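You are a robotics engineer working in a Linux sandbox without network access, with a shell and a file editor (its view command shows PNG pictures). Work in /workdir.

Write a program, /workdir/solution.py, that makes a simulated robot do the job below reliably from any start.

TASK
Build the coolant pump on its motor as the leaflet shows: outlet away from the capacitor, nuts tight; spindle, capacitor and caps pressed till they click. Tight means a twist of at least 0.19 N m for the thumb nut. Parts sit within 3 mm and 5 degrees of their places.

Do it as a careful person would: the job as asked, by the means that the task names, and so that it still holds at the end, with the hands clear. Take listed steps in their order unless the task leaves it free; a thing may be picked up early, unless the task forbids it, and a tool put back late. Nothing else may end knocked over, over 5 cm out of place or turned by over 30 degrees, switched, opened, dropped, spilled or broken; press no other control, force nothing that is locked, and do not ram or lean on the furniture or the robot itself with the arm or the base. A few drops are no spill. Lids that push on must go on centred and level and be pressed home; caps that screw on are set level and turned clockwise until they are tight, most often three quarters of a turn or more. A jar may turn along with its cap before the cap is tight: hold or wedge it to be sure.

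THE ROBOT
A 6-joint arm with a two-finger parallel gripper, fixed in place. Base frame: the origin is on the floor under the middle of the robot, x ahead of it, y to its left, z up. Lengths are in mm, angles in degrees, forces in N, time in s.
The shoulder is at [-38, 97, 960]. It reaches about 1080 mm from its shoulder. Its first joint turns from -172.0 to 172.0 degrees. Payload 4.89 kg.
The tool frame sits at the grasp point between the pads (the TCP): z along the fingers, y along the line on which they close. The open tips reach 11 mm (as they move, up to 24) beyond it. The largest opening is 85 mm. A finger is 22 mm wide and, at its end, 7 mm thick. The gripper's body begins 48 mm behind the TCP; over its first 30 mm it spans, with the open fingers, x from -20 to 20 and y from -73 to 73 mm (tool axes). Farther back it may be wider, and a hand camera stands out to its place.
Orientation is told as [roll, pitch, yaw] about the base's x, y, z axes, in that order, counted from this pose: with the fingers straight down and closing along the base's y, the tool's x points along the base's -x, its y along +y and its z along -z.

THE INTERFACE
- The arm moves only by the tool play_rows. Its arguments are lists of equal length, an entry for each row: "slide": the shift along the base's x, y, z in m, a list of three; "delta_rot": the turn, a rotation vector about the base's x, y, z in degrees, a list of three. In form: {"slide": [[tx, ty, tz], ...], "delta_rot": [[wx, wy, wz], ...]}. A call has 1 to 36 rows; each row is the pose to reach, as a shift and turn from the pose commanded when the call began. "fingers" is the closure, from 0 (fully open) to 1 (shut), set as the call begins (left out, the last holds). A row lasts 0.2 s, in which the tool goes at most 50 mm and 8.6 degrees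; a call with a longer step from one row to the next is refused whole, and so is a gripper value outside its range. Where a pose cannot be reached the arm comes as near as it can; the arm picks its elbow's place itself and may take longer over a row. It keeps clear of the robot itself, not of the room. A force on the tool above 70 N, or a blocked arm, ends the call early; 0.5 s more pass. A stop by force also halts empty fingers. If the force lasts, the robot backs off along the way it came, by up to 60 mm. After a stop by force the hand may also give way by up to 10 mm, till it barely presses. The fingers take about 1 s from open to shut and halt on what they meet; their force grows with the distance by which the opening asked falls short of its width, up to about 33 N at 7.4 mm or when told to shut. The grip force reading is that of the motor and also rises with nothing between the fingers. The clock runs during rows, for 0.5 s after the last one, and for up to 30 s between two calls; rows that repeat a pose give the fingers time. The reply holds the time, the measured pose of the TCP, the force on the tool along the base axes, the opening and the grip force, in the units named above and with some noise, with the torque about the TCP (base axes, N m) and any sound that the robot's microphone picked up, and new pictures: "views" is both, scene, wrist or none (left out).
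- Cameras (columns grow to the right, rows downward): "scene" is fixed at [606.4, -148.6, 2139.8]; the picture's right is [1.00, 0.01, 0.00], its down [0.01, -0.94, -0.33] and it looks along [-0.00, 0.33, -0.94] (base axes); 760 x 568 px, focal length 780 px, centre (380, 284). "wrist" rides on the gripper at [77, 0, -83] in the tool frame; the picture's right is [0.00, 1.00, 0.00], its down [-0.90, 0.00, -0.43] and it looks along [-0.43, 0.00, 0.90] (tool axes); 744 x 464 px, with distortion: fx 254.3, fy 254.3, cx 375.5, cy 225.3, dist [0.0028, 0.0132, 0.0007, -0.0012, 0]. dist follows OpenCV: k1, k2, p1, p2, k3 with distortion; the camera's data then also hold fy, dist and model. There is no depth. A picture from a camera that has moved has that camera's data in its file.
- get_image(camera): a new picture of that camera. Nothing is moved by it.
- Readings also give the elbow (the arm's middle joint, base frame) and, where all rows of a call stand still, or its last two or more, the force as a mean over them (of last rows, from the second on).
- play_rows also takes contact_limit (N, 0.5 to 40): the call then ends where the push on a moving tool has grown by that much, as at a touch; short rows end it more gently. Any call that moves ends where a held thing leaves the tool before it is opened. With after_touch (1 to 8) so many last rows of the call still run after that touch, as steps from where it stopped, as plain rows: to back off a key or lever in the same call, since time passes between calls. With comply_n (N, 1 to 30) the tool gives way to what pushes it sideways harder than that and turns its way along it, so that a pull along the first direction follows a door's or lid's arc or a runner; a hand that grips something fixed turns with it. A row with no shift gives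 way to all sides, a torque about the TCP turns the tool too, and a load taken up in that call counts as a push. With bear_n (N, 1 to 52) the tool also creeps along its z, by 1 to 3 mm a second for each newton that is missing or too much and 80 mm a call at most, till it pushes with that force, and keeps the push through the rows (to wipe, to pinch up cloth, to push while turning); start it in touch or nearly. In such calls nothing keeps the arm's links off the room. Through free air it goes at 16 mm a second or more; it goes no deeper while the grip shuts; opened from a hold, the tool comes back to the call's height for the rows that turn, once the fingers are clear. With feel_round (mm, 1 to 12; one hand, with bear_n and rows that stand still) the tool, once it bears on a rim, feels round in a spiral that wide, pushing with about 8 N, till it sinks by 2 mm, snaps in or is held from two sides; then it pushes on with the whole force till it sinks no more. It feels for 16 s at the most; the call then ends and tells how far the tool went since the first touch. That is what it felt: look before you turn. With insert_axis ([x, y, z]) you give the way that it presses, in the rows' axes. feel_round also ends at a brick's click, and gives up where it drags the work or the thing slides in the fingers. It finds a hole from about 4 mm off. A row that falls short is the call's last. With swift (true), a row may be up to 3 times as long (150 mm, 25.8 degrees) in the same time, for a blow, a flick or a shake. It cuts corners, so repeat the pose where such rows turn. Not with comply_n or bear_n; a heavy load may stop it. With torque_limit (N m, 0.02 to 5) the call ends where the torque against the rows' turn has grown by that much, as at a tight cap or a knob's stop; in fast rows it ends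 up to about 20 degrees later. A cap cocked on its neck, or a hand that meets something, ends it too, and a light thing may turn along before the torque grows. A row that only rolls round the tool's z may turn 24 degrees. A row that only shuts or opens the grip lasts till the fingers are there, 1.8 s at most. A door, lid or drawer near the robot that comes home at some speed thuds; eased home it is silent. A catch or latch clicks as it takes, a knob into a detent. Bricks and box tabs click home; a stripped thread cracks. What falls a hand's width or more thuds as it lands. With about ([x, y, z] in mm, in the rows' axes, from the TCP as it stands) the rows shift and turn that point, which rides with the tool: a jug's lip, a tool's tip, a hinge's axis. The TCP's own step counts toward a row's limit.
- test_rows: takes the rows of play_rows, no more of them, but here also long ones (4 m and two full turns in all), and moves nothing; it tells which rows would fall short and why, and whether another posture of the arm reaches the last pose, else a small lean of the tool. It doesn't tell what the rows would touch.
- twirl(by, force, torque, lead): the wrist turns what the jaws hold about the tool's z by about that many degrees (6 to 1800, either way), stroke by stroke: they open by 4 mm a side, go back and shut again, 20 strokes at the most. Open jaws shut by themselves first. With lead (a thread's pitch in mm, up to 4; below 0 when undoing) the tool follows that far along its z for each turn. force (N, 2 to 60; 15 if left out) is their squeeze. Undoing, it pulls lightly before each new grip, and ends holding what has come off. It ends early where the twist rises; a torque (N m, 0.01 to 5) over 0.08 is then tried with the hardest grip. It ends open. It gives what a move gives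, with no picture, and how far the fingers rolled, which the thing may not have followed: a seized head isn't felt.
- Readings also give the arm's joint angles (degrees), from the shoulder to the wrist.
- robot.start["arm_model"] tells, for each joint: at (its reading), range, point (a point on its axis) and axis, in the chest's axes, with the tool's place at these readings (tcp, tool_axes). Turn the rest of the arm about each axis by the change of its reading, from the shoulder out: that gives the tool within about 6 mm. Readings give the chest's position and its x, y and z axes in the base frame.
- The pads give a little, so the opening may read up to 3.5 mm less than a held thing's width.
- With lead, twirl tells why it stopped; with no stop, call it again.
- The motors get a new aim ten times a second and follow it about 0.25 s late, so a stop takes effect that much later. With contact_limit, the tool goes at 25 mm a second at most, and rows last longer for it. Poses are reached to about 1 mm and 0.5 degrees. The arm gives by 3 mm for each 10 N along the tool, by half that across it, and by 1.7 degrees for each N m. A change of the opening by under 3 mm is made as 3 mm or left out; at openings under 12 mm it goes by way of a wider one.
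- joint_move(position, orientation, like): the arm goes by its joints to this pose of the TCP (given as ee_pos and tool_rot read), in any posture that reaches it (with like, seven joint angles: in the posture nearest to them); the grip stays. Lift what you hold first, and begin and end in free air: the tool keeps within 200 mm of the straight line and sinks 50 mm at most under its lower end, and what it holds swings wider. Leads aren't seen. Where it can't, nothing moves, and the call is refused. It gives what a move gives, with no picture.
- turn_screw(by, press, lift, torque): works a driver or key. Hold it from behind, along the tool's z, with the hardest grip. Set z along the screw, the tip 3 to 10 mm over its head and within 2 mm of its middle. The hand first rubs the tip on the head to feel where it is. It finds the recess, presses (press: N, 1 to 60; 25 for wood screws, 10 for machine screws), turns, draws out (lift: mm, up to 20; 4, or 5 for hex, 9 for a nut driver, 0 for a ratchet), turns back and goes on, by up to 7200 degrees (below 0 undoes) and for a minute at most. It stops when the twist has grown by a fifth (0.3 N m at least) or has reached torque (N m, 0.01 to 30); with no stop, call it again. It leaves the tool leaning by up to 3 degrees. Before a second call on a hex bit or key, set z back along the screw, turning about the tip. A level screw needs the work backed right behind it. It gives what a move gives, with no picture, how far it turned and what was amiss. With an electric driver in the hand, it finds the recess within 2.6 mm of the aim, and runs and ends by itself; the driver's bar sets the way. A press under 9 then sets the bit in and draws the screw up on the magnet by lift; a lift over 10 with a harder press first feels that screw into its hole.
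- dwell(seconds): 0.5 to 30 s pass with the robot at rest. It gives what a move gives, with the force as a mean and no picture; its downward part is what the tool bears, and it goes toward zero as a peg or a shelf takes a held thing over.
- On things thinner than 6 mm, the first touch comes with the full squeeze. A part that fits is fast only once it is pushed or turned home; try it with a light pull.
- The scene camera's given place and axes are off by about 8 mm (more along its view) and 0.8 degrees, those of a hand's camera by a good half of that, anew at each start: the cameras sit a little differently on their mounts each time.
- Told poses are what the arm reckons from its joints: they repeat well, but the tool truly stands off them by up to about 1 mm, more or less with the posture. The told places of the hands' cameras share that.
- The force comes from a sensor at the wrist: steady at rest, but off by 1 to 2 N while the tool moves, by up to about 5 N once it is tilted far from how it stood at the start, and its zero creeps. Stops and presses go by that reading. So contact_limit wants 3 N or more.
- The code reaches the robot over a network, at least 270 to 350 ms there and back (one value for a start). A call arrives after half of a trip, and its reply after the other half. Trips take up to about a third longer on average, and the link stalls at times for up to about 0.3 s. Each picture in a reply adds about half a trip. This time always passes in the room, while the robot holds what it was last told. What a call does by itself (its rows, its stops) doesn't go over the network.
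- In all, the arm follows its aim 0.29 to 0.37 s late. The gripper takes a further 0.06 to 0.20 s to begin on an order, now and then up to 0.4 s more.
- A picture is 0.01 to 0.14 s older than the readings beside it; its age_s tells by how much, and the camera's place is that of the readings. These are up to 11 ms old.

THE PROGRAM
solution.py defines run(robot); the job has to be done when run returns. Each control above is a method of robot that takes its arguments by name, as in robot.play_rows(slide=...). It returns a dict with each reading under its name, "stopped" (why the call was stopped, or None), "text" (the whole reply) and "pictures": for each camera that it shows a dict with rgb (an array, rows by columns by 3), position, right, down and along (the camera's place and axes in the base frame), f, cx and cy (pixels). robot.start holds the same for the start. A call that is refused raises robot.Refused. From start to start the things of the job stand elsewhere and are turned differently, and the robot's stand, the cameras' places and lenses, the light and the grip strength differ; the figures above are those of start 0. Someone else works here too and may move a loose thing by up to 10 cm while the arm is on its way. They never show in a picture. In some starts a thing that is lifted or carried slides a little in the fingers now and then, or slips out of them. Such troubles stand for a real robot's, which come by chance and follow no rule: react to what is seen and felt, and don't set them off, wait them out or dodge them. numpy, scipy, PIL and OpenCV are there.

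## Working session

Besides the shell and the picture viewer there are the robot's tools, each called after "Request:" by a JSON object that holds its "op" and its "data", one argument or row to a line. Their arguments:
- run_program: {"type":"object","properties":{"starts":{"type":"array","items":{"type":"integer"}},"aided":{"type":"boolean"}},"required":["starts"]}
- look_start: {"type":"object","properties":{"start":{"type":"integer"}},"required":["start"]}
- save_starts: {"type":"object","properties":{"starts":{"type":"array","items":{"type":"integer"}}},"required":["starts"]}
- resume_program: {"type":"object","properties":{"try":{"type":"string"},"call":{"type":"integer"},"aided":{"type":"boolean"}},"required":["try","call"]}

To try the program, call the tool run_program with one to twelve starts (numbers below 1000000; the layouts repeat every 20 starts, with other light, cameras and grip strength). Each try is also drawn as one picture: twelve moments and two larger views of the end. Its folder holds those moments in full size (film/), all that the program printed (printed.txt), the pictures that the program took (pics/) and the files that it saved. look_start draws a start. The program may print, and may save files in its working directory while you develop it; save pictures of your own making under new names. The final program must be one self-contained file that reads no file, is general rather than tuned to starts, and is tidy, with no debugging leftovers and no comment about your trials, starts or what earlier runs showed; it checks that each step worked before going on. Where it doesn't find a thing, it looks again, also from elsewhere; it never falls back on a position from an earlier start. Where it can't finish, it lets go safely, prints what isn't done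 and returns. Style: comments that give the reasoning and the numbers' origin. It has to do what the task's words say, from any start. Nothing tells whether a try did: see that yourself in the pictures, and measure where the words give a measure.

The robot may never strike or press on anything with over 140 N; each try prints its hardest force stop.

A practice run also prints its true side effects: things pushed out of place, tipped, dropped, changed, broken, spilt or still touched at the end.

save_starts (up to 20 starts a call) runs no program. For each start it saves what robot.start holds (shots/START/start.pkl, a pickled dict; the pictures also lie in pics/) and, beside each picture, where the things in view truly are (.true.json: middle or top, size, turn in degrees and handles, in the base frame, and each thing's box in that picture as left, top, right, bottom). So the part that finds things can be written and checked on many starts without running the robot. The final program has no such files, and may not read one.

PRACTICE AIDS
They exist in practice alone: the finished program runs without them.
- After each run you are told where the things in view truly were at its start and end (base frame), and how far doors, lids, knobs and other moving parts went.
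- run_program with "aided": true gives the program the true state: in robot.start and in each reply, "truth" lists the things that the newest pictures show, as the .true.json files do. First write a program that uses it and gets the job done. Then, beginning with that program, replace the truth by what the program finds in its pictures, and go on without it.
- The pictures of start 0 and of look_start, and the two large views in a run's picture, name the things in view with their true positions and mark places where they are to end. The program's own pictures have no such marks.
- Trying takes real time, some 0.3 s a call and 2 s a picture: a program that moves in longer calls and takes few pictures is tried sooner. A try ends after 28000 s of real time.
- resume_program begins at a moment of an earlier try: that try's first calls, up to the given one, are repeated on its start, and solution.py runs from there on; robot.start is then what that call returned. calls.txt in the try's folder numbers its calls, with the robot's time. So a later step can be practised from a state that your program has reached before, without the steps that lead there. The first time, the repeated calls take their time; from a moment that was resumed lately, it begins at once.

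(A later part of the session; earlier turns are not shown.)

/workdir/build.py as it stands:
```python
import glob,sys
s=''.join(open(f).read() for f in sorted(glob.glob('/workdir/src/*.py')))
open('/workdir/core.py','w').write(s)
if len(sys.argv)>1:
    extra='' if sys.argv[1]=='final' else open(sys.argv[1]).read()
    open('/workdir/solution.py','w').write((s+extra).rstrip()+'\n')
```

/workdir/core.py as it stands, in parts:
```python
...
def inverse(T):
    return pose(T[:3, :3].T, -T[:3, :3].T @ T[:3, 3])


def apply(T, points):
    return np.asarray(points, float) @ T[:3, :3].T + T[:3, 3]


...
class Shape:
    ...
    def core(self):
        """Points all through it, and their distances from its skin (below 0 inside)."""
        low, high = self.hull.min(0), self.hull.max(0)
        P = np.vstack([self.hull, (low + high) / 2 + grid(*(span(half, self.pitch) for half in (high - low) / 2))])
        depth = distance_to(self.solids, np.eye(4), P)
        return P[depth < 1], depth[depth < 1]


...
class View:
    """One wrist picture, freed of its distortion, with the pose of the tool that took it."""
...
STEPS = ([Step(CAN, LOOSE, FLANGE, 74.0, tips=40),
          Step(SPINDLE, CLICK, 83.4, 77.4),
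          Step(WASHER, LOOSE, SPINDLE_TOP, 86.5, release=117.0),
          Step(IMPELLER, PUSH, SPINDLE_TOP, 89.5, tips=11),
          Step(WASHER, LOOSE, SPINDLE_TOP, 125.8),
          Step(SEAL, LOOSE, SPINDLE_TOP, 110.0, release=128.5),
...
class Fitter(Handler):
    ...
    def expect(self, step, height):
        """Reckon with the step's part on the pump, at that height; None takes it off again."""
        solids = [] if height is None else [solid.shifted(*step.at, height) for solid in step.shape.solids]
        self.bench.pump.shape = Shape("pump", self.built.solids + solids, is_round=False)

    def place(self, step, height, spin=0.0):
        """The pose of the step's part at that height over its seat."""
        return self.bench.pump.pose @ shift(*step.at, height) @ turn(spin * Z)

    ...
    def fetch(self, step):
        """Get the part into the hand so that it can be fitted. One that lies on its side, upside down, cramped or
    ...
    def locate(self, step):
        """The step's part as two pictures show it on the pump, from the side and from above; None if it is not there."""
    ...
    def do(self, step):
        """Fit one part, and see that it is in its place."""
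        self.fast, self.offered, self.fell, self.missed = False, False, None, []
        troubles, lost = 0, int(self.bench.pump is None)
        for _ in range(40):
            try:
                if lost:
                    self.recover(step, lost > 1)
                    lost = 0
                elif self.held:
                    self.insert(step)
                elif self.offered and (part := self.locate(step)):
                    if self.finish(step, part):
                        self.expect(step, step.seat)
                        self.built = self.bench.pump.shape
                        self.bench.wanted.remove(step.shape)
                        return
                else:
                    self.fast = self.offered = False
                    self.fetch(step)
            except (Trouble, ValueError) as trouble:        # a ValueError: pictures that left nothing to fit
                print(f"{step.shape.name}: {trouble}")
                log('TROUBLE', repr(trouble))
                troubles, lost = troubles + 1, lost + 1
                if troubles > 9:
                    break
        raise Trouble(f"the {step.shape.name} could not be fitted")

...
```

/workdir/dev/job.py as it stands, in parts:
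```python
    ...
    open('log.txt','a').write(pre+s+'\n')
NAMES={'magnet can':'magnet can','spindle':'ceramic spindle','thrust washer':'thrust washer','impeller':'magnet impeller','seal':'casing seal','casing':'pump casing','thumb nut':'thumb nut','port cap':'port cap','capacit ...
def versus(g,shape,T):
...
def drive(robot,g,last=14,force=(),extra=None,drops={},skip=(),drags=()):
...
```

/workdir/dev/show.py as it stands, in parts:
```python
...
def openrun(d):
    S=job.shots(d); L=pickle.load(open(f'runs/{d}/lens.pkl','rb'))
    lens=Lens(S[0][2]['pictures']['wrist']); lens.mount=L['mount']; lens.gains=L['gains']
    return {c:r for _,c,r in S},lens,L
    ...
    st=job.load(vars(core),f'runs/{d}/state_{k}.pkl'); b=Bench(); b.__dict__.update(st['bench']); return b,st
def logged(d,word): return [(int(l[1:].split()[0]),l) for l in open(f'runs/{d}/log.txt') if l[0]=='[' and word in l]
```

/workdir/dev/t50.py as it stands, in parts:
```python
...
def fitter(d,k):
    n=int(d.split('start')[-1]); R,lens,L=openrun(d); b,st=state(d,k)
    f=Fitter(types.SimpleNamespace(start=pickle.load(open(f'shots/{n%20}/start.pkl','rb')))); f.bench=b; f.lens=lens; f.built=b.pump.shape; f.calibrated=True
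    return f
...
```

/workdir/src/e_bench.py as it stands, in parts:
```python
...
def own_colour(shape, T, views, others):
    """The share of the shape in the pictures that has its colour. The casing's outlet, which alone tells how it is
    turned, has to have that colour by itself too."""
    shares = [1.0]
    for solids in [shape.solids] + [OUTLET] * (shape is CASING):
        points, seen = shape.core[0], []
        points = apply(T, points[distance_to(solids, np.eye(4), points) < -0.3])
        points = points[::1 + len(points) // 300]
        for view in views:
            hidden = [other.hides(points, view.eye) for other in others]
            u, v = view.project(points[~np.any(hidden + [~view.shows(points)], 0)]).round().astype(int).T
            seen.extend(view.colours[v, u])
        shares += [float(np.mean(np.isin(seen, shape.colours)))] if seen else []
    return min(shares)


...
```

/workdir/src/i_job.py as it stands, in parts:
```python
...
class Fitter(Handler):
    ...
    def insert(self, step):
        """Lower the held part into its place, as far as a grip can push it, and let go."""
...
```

```bash
cd /workdir && python3 - <<'EOF'
from dev.ed import *
p='src/i_job.py'
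sub(p,"        troubles, lost = 0, int(self.bench.pump is None)\n        for _ in range(40):\n","        troubles, mends, lost = 0, 0, int(self.bench.pump is None)\n        while troubles < 10 and mends < 5:\n")
sub(p,"""                        self.bench.wanted.remove(step.shape)
                        return
""","""                        self.bench.wanted.remove(step.shape)
                        return
                    mends += 1
""")
sub(p,"""                    self.fast = self.offered = False
                    self.fetch(step)
""","""                    troubles += self.offered
                    self.fast = self.offered = False
                    self.fetch(step)
""")
sub(p,"                if troubles > 9:\n                    break\n","")
EOF
python3 build.py; cat > dev/t55.py <<'EOF'
from dev.t50 import *
import core,time
core.log=lambda *a:print('  ',*a)
for d in ['031_start67']+['027_start%d'%s for s in (41,42,43,44,45,46,49,50,51,52,55,56)]:
    try: f=fitter(d,5); R,lens,L=openrun(d); Lg=[l for l in open(f'runs/{d}/log.txt')]
    except Exception as e: print(d,repr(e)[:50]); continue
    i=[k for k,l in enumerate(Lg) if 'state 5' in l][0]; j=([k for k,l in enumerate(Lg) if 'state 6' in l] or [len(Lg)])[0]
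    for l in Lg[i:j]:
        if 'locate' in l:
            c=int(l[1:].split()[0]); it=iter([View(R[c-1],lens),View(R[c],lens)]*3); f.look=lambda T:next(it)
            tr=[t for t in R[c].get('truth',[]) if t['name']=='casing seal']
            print(d,l.strip()[:70],[(apply(inverse(f.place(STEPS[5],111.75)),t['centre']).round(),t['tilt']) for t in tr]); t0=time.time(); f.locate(STEPS[5]); f.expect(STEPS[5],None)
print(time.time()-t0)
EOF
python3 -m dev.t55 2>&1 | cut -c1-170
```

```text
031_start67 [360 1832] locate [-0.1 -0.1 -1.4] 0.59 0.58 0.42 [(array([-5.,  0.,  2.]), 6)]
   locate [-3.84  0.12  1.33] 6.5086576755781085 0.7683790539442039 0.9855769230769231
027_start41 [155 566] locate [ 0.  -0.1  0.4] 0.80 0.67 1.00 [(array([-0.,  0.,  1.]), 3)]
   locate [ 0.05 -0.1   0.38] 0.6940610026301742 0.6693527239025177 0.9901477832512315
027_start42 [155 557] locate [ 0.2  0.2 -0.6] 0.95 0.65 0.98 [(array([0., 1., 1.]), 2)]
   locate [ 0.19  0.26 -0.66] 0.9491066100087358 0.6477517466142497 0.979381443298969
027_start43 FileNotFoundError(2, 'No such file or directory')
027_start44 [154 565] locate [ 0.1  0.4 -1. ] 1.57 0.81 0.96 [(array([0., 1., 1.]), 0)]
   locate [ 0.14  0.37 -1.02] 1.510035390112723 0.8091630785262163 0.9798994974874372
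027_start45 [200 788] locate [-0.2  0.2  0.6] 1.75 0.61 1.00 [(array([1., 0., 2.]), 1)]
   locate [-0.2   0.18  0.56] 1.556591886963315 0.6153900440078759 0.9758454106280193
027_start49 FileNotFoundError(2, 'No such file or directory')
027_start50 [151 557] locate [-1.3  0.3  2. ] 1.00 0.69 0.98 [(array([-1.,  1.,  2.]), 1)]
   locate [-1.28  0.33  1.99] 0.9865481724305288 0.6876357915234903 0.9852941176470589
027_start51 [154 576] locate [-0.2 -0.7 -1. ] 1.28 0.71 0.98 [(array([-0., -1.,  0.]), 1)]
   locate [-0.24 -0.7  -1.01] 1.3051997406254663 0.7093306762620806 0.9787234042553191
027_start52 [158 628] locate [-0.2  0.  -2.6] 0.52 0.59 0.00 [(array([-184.,   30., -101.]), 18)]
   locate [-0.21  0.02 -2.61] 0.5716760050344951 0.5866455083101424 1.0
027_start52 [215 913] locate [ 0.3 -0.3 -2.2] 1.09 0.49 0.09 [(array([ -8., -16.,   8.]), 30)]
   locate [-5.83 -8.77  6.9 ] 1.4703581244084154 0.35915437088026875 0.39080459770114945
027_start55 [150 570] locate [ 0.1 -0.   0.6] 1.82 0.63 0.98 [(array([-0.,  0.,  1.]), 3)]
   locate [ 0.1  -0.02  0.46] 1.530460099562554 0.6288341025192664 0.9658536585365853
027_start56 FileNotFoundError(2, 'No such file or directory')
1.6100025177001953
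```

```bash
cd /workdir && python3 - <<'EOF'
from dev.ed import *
p='src/e_bench.py'
sub(p,"    shares = [1.0]\n","    shares = []\n")
sub(p,"        shares += [float(np.mean(np.isin(seen, shape.colours)))] if seen else []\n    return min(shares)","        shares += [float(np.mean(np.isin(seen, shape.colours)))] if len(seen) > 5 else [] if shares else [0.0]\n    return min(shares)")
EOF
python3 build.py; python3 -m dev.t55 2>&1 | cut -c1-170 | grep -A1 "start52\|start67"; cat > dev/d_spin.py <<'EOF'
import sys; sys.path.insert(0,'/workdir')
from dev.job import *
def run(robot):
    n=int(os.getcwd().split('start')[-1]); rng=np.random.default_rng(n)
    modes=('rise','near','carry','hover')
    drive(robot,globals(),last=2,drops={1:(modes[n%4],0.3+0.7*rng.random())})
EOF
sed -i 's/while troubles < 10/while troubles < 10/' src/i_job.py; python3 build.py dev/d_spin.py; sed -i 's/while troubles < 10/while troubles < 4/' solution.py; python3 -c "import solution"
```

```text
031_start67 [360 1832] locate [-0.1 -0.1 -1.4] 0.59 0.58 0.42 [(array([-5.,  0.,  2.]), 6)]
   locate [-3.84  0.12  1.33] 6.5086576755781085 0.7683790539442039 0.9855769230769231
--
027_start52 [158 628] locate [-0.2  0.  -2.6] 0.52 0.59 0.00 [(array([-184.,   30., -101.]), 18)]
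   locate [-0.21  0.02 -2.61] 0.5716760050344951 0.5866455083101424 0.0
027_start52 [215 913] locate [ 0.3 -0.3 -2.2] 1.09 0.49 0.09 [(array([ -8., -16.,   8.]), 30)]
   locate [-5.83 -8.77  6.9 ] 1.4703581244084154 0.35915437088026875 0.39080459770114945
```

Request:
{"op": "run_program", "data": {
  "starts": [68,69,70,71,72,73,74,75],
  "aided": true
}}

```text
start 68: the program ran to its end; ended at 642 s after 126 calls; force stops 0; side effects: none; picture: runs/032_start68/film.png
truly, at the start (base frame, mm): pump motor middle [560.0, 452.0, 816.0], turned 47.0 degrees; magnet can middle [311.0, 376.0, 760.0], turned -78.0 degrees; thrust washer middle [354.0, 487.0, 761.0], turned -42.0 degrees; magnet impeller middle [215.0, 545.0, 758.0], turned -93.0 degrees; thrust washer middle [310.0, 528.0, 761.0], turned -42.0 degrees; casing seal middle [368.0, 658.0, 762.0], turned -42.0 degrees; pump casing middle [807.0, 55.0, 783.0], turned -125.0 degrees; ceramic spindle middle [395.0, 532.0, 782.0], turned -42.0 degrees; thumb nut middle [654.0, 362.0, 747.0], turned 34.0 degrees; thumb nut middle [527.0, 279.0, 747.0], turned -30.0 degrees; thumb nut middle [806.0, 396.0, 747.0], turned 161.0 degrees; thumb nut middle [765.0, 180.0, 757.0], turned 85.0 degrees; port cap middle [700.0, -4.0, 754.0], turned 36.0 degrees; port cap middle [389.0, 275.0, 748.0], turned 110.0 degrees; motor capacitor middle [531.0, 591.0, 752.0], turned -57.0 degrees; parts board middle [710.0, 156.0, 748.0], turned -48.0 degrees
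truly, at the end (base frame, mm): pump motor middle [560.0, 452.0, 816.0], turned 47.0 degrees; magnet can middle [573.0, 465.0, 834.0], turned -62.0 degrees; thrust washer middle [354.0, 487.0, 761.0], turned -42.0 degrees; magnet impeller middle [215.0, 545.0, 758.0], turned -93.0 degrees; thrust washer middle [310.0, 528.0, 761.0], turned -42.0 degrees; casing seal middle [368.0, 658.0, 762.0], turned -42.0 degrees; pump casing middle [807.0, 55.0, 783.0], turned -125.0 degrees; ceramic spindle middle [573.0, 465.0, 846.0], turned -2.0 degrees; thumb nut middle [654.0, 362.0, 747.0], turned 34.0 degrees; thumb nut middle [527.0, 279.0, 747.0], turned -30.0 degrees; thumb nut middle [806.0, 396.0, 747.0], turned 161.0 degrees; thumb nut middle [765.0, 180.0, 757.0], turned 85.0 degrees; port cap middle [700.0, -4.0, 754.0], turned 36.0 degrees; port cap middle [389.0, 275.0, 748.0], turned 110.0 degrees; motor capacitor middle [531.0, 591.0, 752.0], turned -57.0 degrees; leaflet middle [674.0, 667.0, 873.0], turned -49.0 degrees
spindle: the part slipped out of the fingers
all done
t 642.2 real 726 in calls 402 pics 64

start 69: the program ran to its end; ended at 1497 s after 241 calls; force stops 0; side effects: none; picture: runs/032_start69/film.png
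truly, at the start (base frame, mm): pump motor middle [531.0, 573.0, 816.0], turned 44.0 degrees; magnet can middle [479.0, 706.0, 763.0], turned -52.0 degrees; thrust washer middle [303.0, 563.0, 761.0], turned -40.0 degrees; magnet impeller middle [212.0, 698.0, 768.0], turned -121.0 degrees; thrust washer middle [257.0, 602.0, 761.0], turned -40.0 degrees; casing seal middle [310.0, 734.0, 762.0], turned -40.0 degrees; pump casing middle [734.0, 396.0, 787.0], turned -53.0 degrees; ceramic spindle middle [342.0, 608.0, 782.0], turned -40.0 degrees; thumb nut middle [495.0, 382.0, 747.0], turned -17.0 degrees; thumb nut middle [847.0, 309.0, 757.0], turned 78.0 degrees; thumb nut middle [707.0, 284.0, 757.0], turned -174.0 degrees; thumb nut middle [397.0, 510.0, 747.0], turned 172.0 degrees; port cap middle [722.0, 157.0, 753.0], turned 165.0 degrees; port cap middle [517.0, 318.0, 748.0], turned 84.0 degrees; motor capacitor middle [272.0, 829.0, 752.0], turned 31.0 degrees; parts board middle [306.0, 659.0, 761.0], turned -40.0 degrees
truly, at the end (base frame, mm): pump motor middle [531.0, 573.0, 816.0], turned 44.0 degrees; magnet can middle [544.0, 586.0, 834.0], turned -110.0 degrees; thrust washer middle [303.0, 563.0, 761.0], turned -40.0 degrees; magnet impeller middle [212.0, 698.0, 768.0], turned -121.0 degrees; thrust washer middle [257.0, 602.0, 761.0], turned -40.0 degrees; casing seal middle [310.0, 734.0, 762.0], turned -40.0 degrees; pump casing middle [734.0, 396.0, 787.0], turned -53.0 degrees; ceramic spindle middle [475.0, 577.0, 757.0], turned -143.0 degrees; thumb nut middle [495.0, 382.0, 747.0], turned -17.0 degrees; thumb nut middle [847.0, 309.0, 757.0], turned 78.0 degrees; thumb nut middle [707.0, 284.0, 757.0], turned -174.0 degrees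; thumb nut middle [397.0, 510.0, 747.0], turned 172.0 degrees; port cap middle [722.0, 157.0, 753.0], turned 165.0 degrees; port cap middle [517.0, 318.0, 748.0], turned 84.0 degrees; motor capacitor middle [272.0, 829.0, 752.0], turned 31.0 degrees; parts board middle [306.0, 659.0, 761.0], turned -40.0 degrees
spindle: the part slipped out of the fingers
spindle: no spindle is to be seen
spindle: no spindle is to be seen
step 1 Trouble('the spindle could not be fitted')
t 1497.3 real 1691 in calls 821 pics 180

start 70: the program ran to its end; ended at 1565 s after 360 calls; force stops 0; side effects: none; picture: runs/032_start70/film.png
truly, at the start (base frame, mm): pump motor middle [511.0, 465.0, 816.0], turned -45.0 degrees; magnet can middle [476.0, 680.0, 760.0], turned 22.0 degrees; thrust washer middle [315.0, 545.0, 761.0], turned -38.0 degrees; magnet impeller middle [456.0, 344.0, 758.0], turned -150.0 degrees; thrust washer middle [268.0, 581.0, 761.0], turned -38.0 degrees; casing seal middle [315.0, 716.0, 762.0], turned -38.0 degrees; pump casing middle [701.0, 397.0, 787.0], turned -162.0 degrees; ceramic spindle middle [352.0, 592.0, 782.0], turned -38.0 degrees; thumb nut middle [853.0, 179.0, 747.0], turned -6.0 degrees; thumb nut middle [606.0, 231.0, 757.0], turned -71.0 degrees; thumb nut middle [345.0, 390.0, 747.0], turned -54.0 degrees; thumb nut middle [413.0, 387.0, 747.0], turned 91.0 degrees; port cap middle [619.0, 291.0, 758.0], turned 78.0 degrees; port cap middle [584.0, 159.0, 748.0], turned -58.0 degrees; motor capacitor middle [330.0, 853.0, 753.0], turned -92.0 degrees; parts board middle [700.0, 276.0, 748.0], turned -45.0 degrees
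truly, at the end (base frame, mm): pump motor middle [511.0, 465.0, 816.0], turned -45.0 degrees; magnet can middle [116.0, 717.0, 760.0], turned 130.0 degrees; magnet impeller middle [456.0, 344.0, 758.0], turned -150.0 degrees; thrust washer middle [268.0, 581.0, 761.0], turned -38.0 degrees; casing seal middle [315.0, 716.0, 762.0], turned -38.0 degrees; pump casing middle [701.0, 397.0, 787.0], turned -162.0 degrees; ceramic spindle middle [352.0, 592.0, 782.0], turned -38.0 degrees; thumb nut middle [853.0, 179.0, 747.0], turned -6.0 degrees; thumb nut middle [606.0, 231.0, 757.0], turned -71.0 degrees; thumb nut middle [345.0, 390.0, 747.0], turned -54.0 degrees; thumb nut middle [413.0, 387.0, 747.0], turned 91.0 degrees; port cap middle [619.0, 291.0, 758.0], turned 78.0 degrees; port cap middle [584.0, 159.0, 748.0], turned -58.0 degrees; motor capacitor middle [330.0, 853.0, 753.0], turned -92.0 degrees; parts board middle [314.0, 641.0, 761.0], turned -38.0 degrees
magnet can: the magnet can could not be set upright
magnet can: the part slipped out of the fingers
magnet can: the magnet can could not be set upright
magnet can: the magnet can could not be set upright
step 0 Trouble('the magnet can could not be fitted')
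t 1565.0 real 1398 in calls 940 pics 154

start 71: the program ran to its end; ended at 491 s after 96 calls; force stops 0; side effects: none; picture: runs/032_start71/film.png
truly, at the start (base frame, mm): pump motor middle [510.0, 410.0, 816.0], turned -53.0 degrees; magnet can middle [317.0, 327.0, 760.0], turned -149.0 degrees; thrust washer middle [342.0, 472.0, 761.0], turned -43.0 degrees; magnet impeller middle [375.0, 754.0, 758.0], turned 85.0 degrees; thrust washer middle [298.0, 512.0, 761.0], turned -43.0 degrees; casing seal middle [357.0, 642.0, 762.0], turned -43.0 degrees; pump casing middle [828.0, 256.0, 787.0], turned -176.0 degrees; ceramic spindle middle [383.0, 516.0, 782.0], turned -43.0 degrees; thumb nut middle [672.0, 50.0, 747.0], turned 18.0 degrees; thumb nut middle [621.0, 322.0, 747.0], turned 12.0 degrees; thumb nut middle [683.0, 418.0, 747.0], turned 68.0 degrees; thumb nut middle [530.0, 185.0, 747.0], turned -41.0 degrees; port cap middle [569.0, 130.0, 748.0], turned 168.0 degrees; port cap middle [494.0, 255.0, 748.0], turned 132.0 degrees; motor capacitor middle [237.0, 559.0, 762.0], turned 141.0 degrees; parts board middle [349.0, 567.0, 761.0], turned -43.0 degrees
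truly, at the end (base frame, mm): pump motor middle [510.0, 410.0, 816.0], turned -53.0 degrees; magnet can middle [520.0, 396.0, 834.0], turned -172.0 degrees; thrust washer middle [342.0, 472.0, 761.0], turned -43.0 degrees; magnet impeller middle [375.0, 754.0, 758.0], turned 85.0 degrees; thrust washer middle [298.0, 512.0, 761.0], turned -43.0 degrees; casing seal middle [357.0, 642.0, 762.0], turned -43.0 degrees; pump casing middle [828.0, 256.0, 787.0], turned -176.0 degrees; ceramic spindle middle [520.0, 396.0, 847.0], turned -13.0 degrees; thumb nut middle [672.0, 50.0, 747.0], turned 18.0 degrees; thumb nut middle [621.0, 322.0, 747.0], turned 12.0 degrees; thumb nut middle [683.0, 418.0, 747.0], turned 68.0 degrees; thumb nut middle [530.0, 185.0, 747.0], turned -41.0 degrees; port cap middle [569.0, 130.0, 748.0], turned 168.0 degrees; port cap middle [494.0, 255.0, 748.0], turned 132.0 degrees; motor capacitor middle [237.0, 559.0, 762.0], turned 138.0 degrees; leaflet middle [712.0, 642.0, 873.0], turned -43.0 degrees
spindle: the part slipped out of the fingers
all done
t 491.1 real 661 in calls 298 pics 57

start 72: the program ran to its end; ended at 417 s after 90 calls; force stops 0; side effects: none; picture: runs/032_start72/film.png
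truly, at the start (base frame, mm): pump motor middle [481.0, 295.0, 816.0], turned -48.0 degrees; magnet can middle [180.0, 544.0, 770.0], turned 125.0 degrees; thrust washer middle [247.0, 419.0, 761.0], turned -65.0 degrees; magnet impeller middle [543.0, 431.0, 758.0], turned 18.0 degrees; thrust washer middle [222.0, 474.0, 761.0], turned -65.0 degrees; casing seal middle [326.0, 571.0, 762.0], turned -65.0 degrees; pump casing middle [785.0, 184.0, 787.0], turned 39.0 degrees; ceramic spindle middle [302.0, 444.0, 782.0], turned -65.0 degrees; thumb nut middle [616.0, 379.0, 747.0], turned -116.0 degrees; thumb nut middle [711.0, 57.0, 757.0], turned -116.0 degrees; thumb nut middle [624.0, 243.0, 757.0], turned -97.0 degrees; thumb nut middle [781.0, 21.0, 747.0], turned -94.0 degrees; port cap middle [606.0, 62.0, 758.0], turned 109.0 degrees; port cap middle [550.0, 89.0, 758.0], turned 166.0 degrees; motor capacitor middle [214.0, 697.0, 753.0], turned 103.0 degrees; parts board middle [290.0, 505.0, 761.0], turned -65.0 degrees
truly, at the end (base frame, mm): pump motor middle [481.0, 295.0, 816.0], turned -48.0 degrees; magnet can middle [493.0, 282.0, 834.0], turned 61.0 degrees; thrust washer middle [247.0, 419.0, 761.0], turned -65.0 degrees; magnet impeller middle [543.0, 431.0, 758.0], turned 18.0 degrees; thrust washer middle [222.0, 474.0, 761.0], turned -65.0 degrees; casing seal middle [326.0, 571.0, 762.0], turned -65.0 degrees; pump casing middle [785.0, 184.0, 787.0], turned 39.0 degrees; ceramic spindle middle [493.0, 282.0, 847.0], turned -120.0 degrees; thumb nut middle [616.0, 379.0, 747.0], turned -116.0 degrees; thumb nut middle [711.0, 57.0, 757.0], turned -116.0 degrees; thumb nut middle [624.0, 243.0, 757.0], turned -97.0 degrees; thumb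 nut middle [781.0, 21.0, 747.0], turned -94.0 degrees; port cap middle [606.0, 62.0, 758.0], turned 109.0 degrees; port cap middle [550.0, 89.0, 758.0], turned 166.0 degrees; motor capacitor middle [214.0, 697.0, 753.0], turned 103.0 degrees; leaflet middle [710.0, 526.0, 873.0], turned -46.0 degrees
spindle: the part slipped out of the fingers
all done
t 416.6 real 546 in calls 266 pics 52

start 73: the program ran to its end; ended at 647 s after 135 calls; force stops 0; side effects: none; picture: runs/032_start73/film.png
truly, at the start (base frame, mm): pump motor middle [496.0, 341.0, 816.0], turned -50.0 degrees; magnet can middle [479.0, 554.0, 760.0], turned 117.0 degrees; thrust washer middle [280.0, 482.0, 761.0], turned -54.0 degrees; magnet impeller middle [395.0, 436.0, 758.0], turned 32.0 degrees; thrust washer middle [244.0, 530.0, 761.0], turned -54.0 degrees; casing seal middle [327.0, 646.0, 762.0], turned -54.0 degrees; pump casing middle [704.0, -50.0, 781.0], turned -36.0 degrees; ceramic spindle middle [328.0, 517.0, 782.0], turned -54.0 degrees; thumb nut middle [720.0, 56.0, 757.0], turned 13.0 degrees; thumb nut middle [412.0, 180.0, 747.0], turned -82.0 degrees; thumb nut middle [308.0, 297.0, 747.0], turned -166.0 degrees; thumb nut middle [496.0, 172.0, 747.0], turned 139.0 degrees; port cap middle [751.0, 98.0, 758.0], turned 47.0 degrees; port cap middle [626.0, 188.0, 758.0], turned -63.0 degrees; motor capacitor middle [378.0, 610.0, 762.0], turned 24.0 degrees; parts board middle [305.0, 574.0, 761.0], turned -54.0 degrees
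truly, at the end (base frame, mm): pump motor middle [496.0, 341.0, 816.0], turned -50.0 degrees; magnet can middle [508.0, 328.0, 834.0], turned 83.0 degrees; thrust washer middle [280.0, 482.0, 761.0], turned -54.0 degrees; magnet impeller middle [395.0, 436.0, 758.0], turned 32.0 degrees; thrust washer middle [244.0, 530.0, 761.0], turned -54.0 degrees; casing seal middle [327.0, 646.0, 762.0], turned -54.0 degrees; pump casing middle [704.0, -50.0, 781.0], turned -36.0 degrees; ceramic spindle middle [508.0, 328.0, 847.0], turned -74.0 degrees; thumb nut middle [720.0, 56.0, 757.0], turned 13.0 degrees; thumb nut middle [412.0, 180.0, 747.0], turned -82.0 degrees; thumb nut middle [308.0, 297.0, 747.0], turned -165.0 degrees; thumb nut middle [496.0, 172.0, 747.0], turned 139.0 degrees; port cap middle [751.0, 98.0, 758.0], turned 47.0 degrees; port cap middle [626.0, 188.0, 758.0], turned -63.0 degrees; motor capacitor middle [378.0, 610.0, 762.0], turned -24.0 degrees; leaflet middle [770.0, 445.0, 873.0], turned -54.0 degrees
spindle: the part slipped out of the fingers
spindle: the part slipped out of the fingers
all done
t 646.5 real 822 in calls 414 pics 76

start 74: the program ran to its end; ended at 612 s after 131 calls; force stops 0; side effects: none; picture: runs/032_start74/film.png
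truly, at the start (base frame, mm): pump motor middle [396.0, 348.0, 816.0], turned -179.0 degrees; magnet can middle [118.0, 382.0, 760.0], turned -3.0 degrees; thrust washer middle [168.0, 424.0, 761.0], turned -41.0 degrees; magnet impeller middle [298.0, 619.0, 758.0], turned -30.0 degrees; thrust washer middle [123.0, 463.0, 761.0], turned -41.0 degrees; casing seal middle [177.0, 595.0, 762.0], turned -41.0 degrees; pump casing middle [681.0, 137.0, 787.0], turned -157.0 degrees; ceramic spindle middle [207.0, 469.0, 782.0], turned -41.0 degrees; thumb nut middle [506.0, 44.0, 747.0], turned -90.0 degrees; thumb nut middle [298.0, 221.0, 747.0], turned 80.0 degrees; thumb nut middle [578.0, 10.0, 751.0], turned -74.0 degrees; thumb nut middle [413.0, 129.0, 747.0], turned 82.0 degrees; port cap middle [511.0, 245.0, 754.0], turned 119.0 degrees; port cap middle [645.0, 338.0, 753.0], turned -125.0 degrees; motor capacitor middle [58.0, 569.0, 758.0], turned 139.0 degrees; parts board middle [614.0, 174.0, 748.0], turned -52.0 degrees
truly, at the end (base frame, mm): pump motor middle [396.0, 348.0, 816.0], turned -179.0 degrees; magnet can middle [379.0, 348.0, 834.0], turned -2.0 degrees; thrust washer middle [168.0, 424.0, 761.0], turned -41.0 degrees; magnet impeller middle [298.0, 619.0, 758.0], turned -30.0 degrees; thrust washer middle [123.0, 463.0, 761.0], turned -41.0 degrees; casing seal middle [177.0, 595.0, 762.0], turned -41.0 degrees; pump casing middle [681.0, 137.0, 787.0], turned -157.0 degrees; ceramic spindle middle [379.0, 348.0, 847.0], turned -68.0 degrees; thumb nut middle [506.0, 44.0, 747.0], turned -90.0 degrees; thumb nut middle [298.0, 221.0, 747.0], turned 80.0 degrees; thumb nut middle [578.0, 10.0, 751.0], turned -75.0 degrees; thumb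 nut middle [413.0, 129.0, 747.0], turned 82.0 degrees; port cap middle [645.0, 338.0, 753.0], turned -123.0 degrees; motor capacitor middle [58.0, 569.0, 758.0], turned 139.0 degrees; parts board middle [172.0, 520.0, 761.0], turned -41.0 degrees; leaflet middle [584.0, 658.0, 873.0], turned -53.0 degrees
spindle: the part slipped out of the fingers
all done
t 611.6 real 734 in calls 397 pics 67

start 75: the program ran to its end; ended at 962 s after 180 calls; force stops 0; side effects: none; picture: runs/032_start75/film.png
truly, at the start (base frame, mm): pump motor middle [531.0, 519.0, 816.0], turned 46.0 degrees; magnet can middle [393.0, 400.0, 760.0], turned 15.0 degrees; thrust washer middle [296.0, 510.0, 761.0], turned -51.0 degrees; magnet impeller middle [230.0, 768.0, 758.0], turned -158.0 degrees; thrust washer middle [258.0, 556.0, 761.0], turned -51.0 degrees; casing seal middle [335.0, 676.0, 762.0], turned -51.0 degrees; pump casing middle [840.0, 297.0, 787.0], turned -123.0 degrees; ceramic spindle middle [342.0, 547.0, 782.0], turned -51.0 degrees; thumb nut middle [612.0, 424.0, 747.0], turned 79.0 degrees; thumb nut middle [660.0, 305.0, 758.0], turned -25.0 degrees; thumb nut middle [738.0, 192.0, 757.0], turned -56.0 degrees; thumb nut middle [491.0, 307.0, 747.0], turned -83.0 degrees; port cap middle [613.0, 110.0, 748.0], turned 157.0 degrees; port cap middle [537.0, 331.0, 748.0], turned 130.0 degrees; motor capacitor middle [249.0, 668.0, 762.0], turned 145.0 degrees; parts board middle [317.0, 603.0, 761.0], turned -51.0 degrees
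truly, at the end (base frame, mm): pump motor middle [531.0, 519.0, 816.0], turned 46.0 degrees; magnet can middle [543.0, 531.0, 834.0], turned 59.0 degrees; thrust washer middle [296.0, 510.0, 761.0], turned -51.0 degrees; magnet impeller middle [230.0, 768.0, 758.0], turned -158.0 degrees; thrust washer middle [258.0, 556.0, 761.0], turned -51.0 degrees; casing seal middle [335.0, 676.0, 762.0], turned -51.0 degrees; pump casing middle [840.0, 297.0, 787.0], turned -123.0 degrees; ceramic spindle middle [543.0, 531.0, 847.0], turned 164.0 degrees; thumb nut middle [612.0, 424.0, 747.0], turned 79.0 degrees; thumb nut middle [660.0, 305.0, 758.0], turned -25.0 degrees; thumb nut middle [738.0, 192.0, 757.0], turned -56.0 degrees; thumb nut middle [491.0, 307.0, 747.0], turned -83.0 degrees; port cap middle [613.0, 110.0, 748.0], turned 157.0 degrees; port cap middle [537.0, 331.0, 748.0], turned 130.0 degrees; motor capacitor middle [249.0, 668.0, 762.0], turned 145.0 degrees; leaflet middle [716.0, 724.0, 873.0], turned -36.0 degrees
magnet can: the part slipped out of the fingers
spindle: the part slipped out of the fingers
all done
t 961.6 real 1075 in calls 608 pics 98
```

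```bash
cd /workdir && ls && wc -l src/*.py && ls bak runs | tail -60
```

```text
__pycache__
all_truth.txt
bak
build.py
core.py
dev
pics
runs
shots
solution.py
src
start0
t0.py
t1.py
v
    10 src/a_head.py
   202 src/b_geom.py
   146 src/c_shapes.py
   300 src/d_vision.py
   359 src/e_bench.py
   208 src/f_arm.py
   217 src/g_scout.py
   342 src/h_handler.py
   323 src/i_job.py
  2107 total
025_start3
025_start5
025_start7
026_start0
026_start1
026_start12
026_start14
026_start4
026_start7
026_start8
026_start9
027_start41
027_start42
027_start43
027_start44
027_start45
027_start46
027_start49
027_start50
027_start51
027_start52
027_start55
027_start56
028_start43
029_start47
029_start48
029_start49
029_start53
029_start54
029_start56
029_start57
029_start58
029_start59
029_start60
029_start62
029_start63
030_start47
030_start48
030_start49
030_start53
030_start54
030_start56
030_start57
030_start58
030_start59
030_start60
030_start62
030_start63
031_start64
031_start65
031_start66
031_start67
032_start68
032_start69
032_start70
032_start71
032_start72
032_start73
032_start74
032_start75
```

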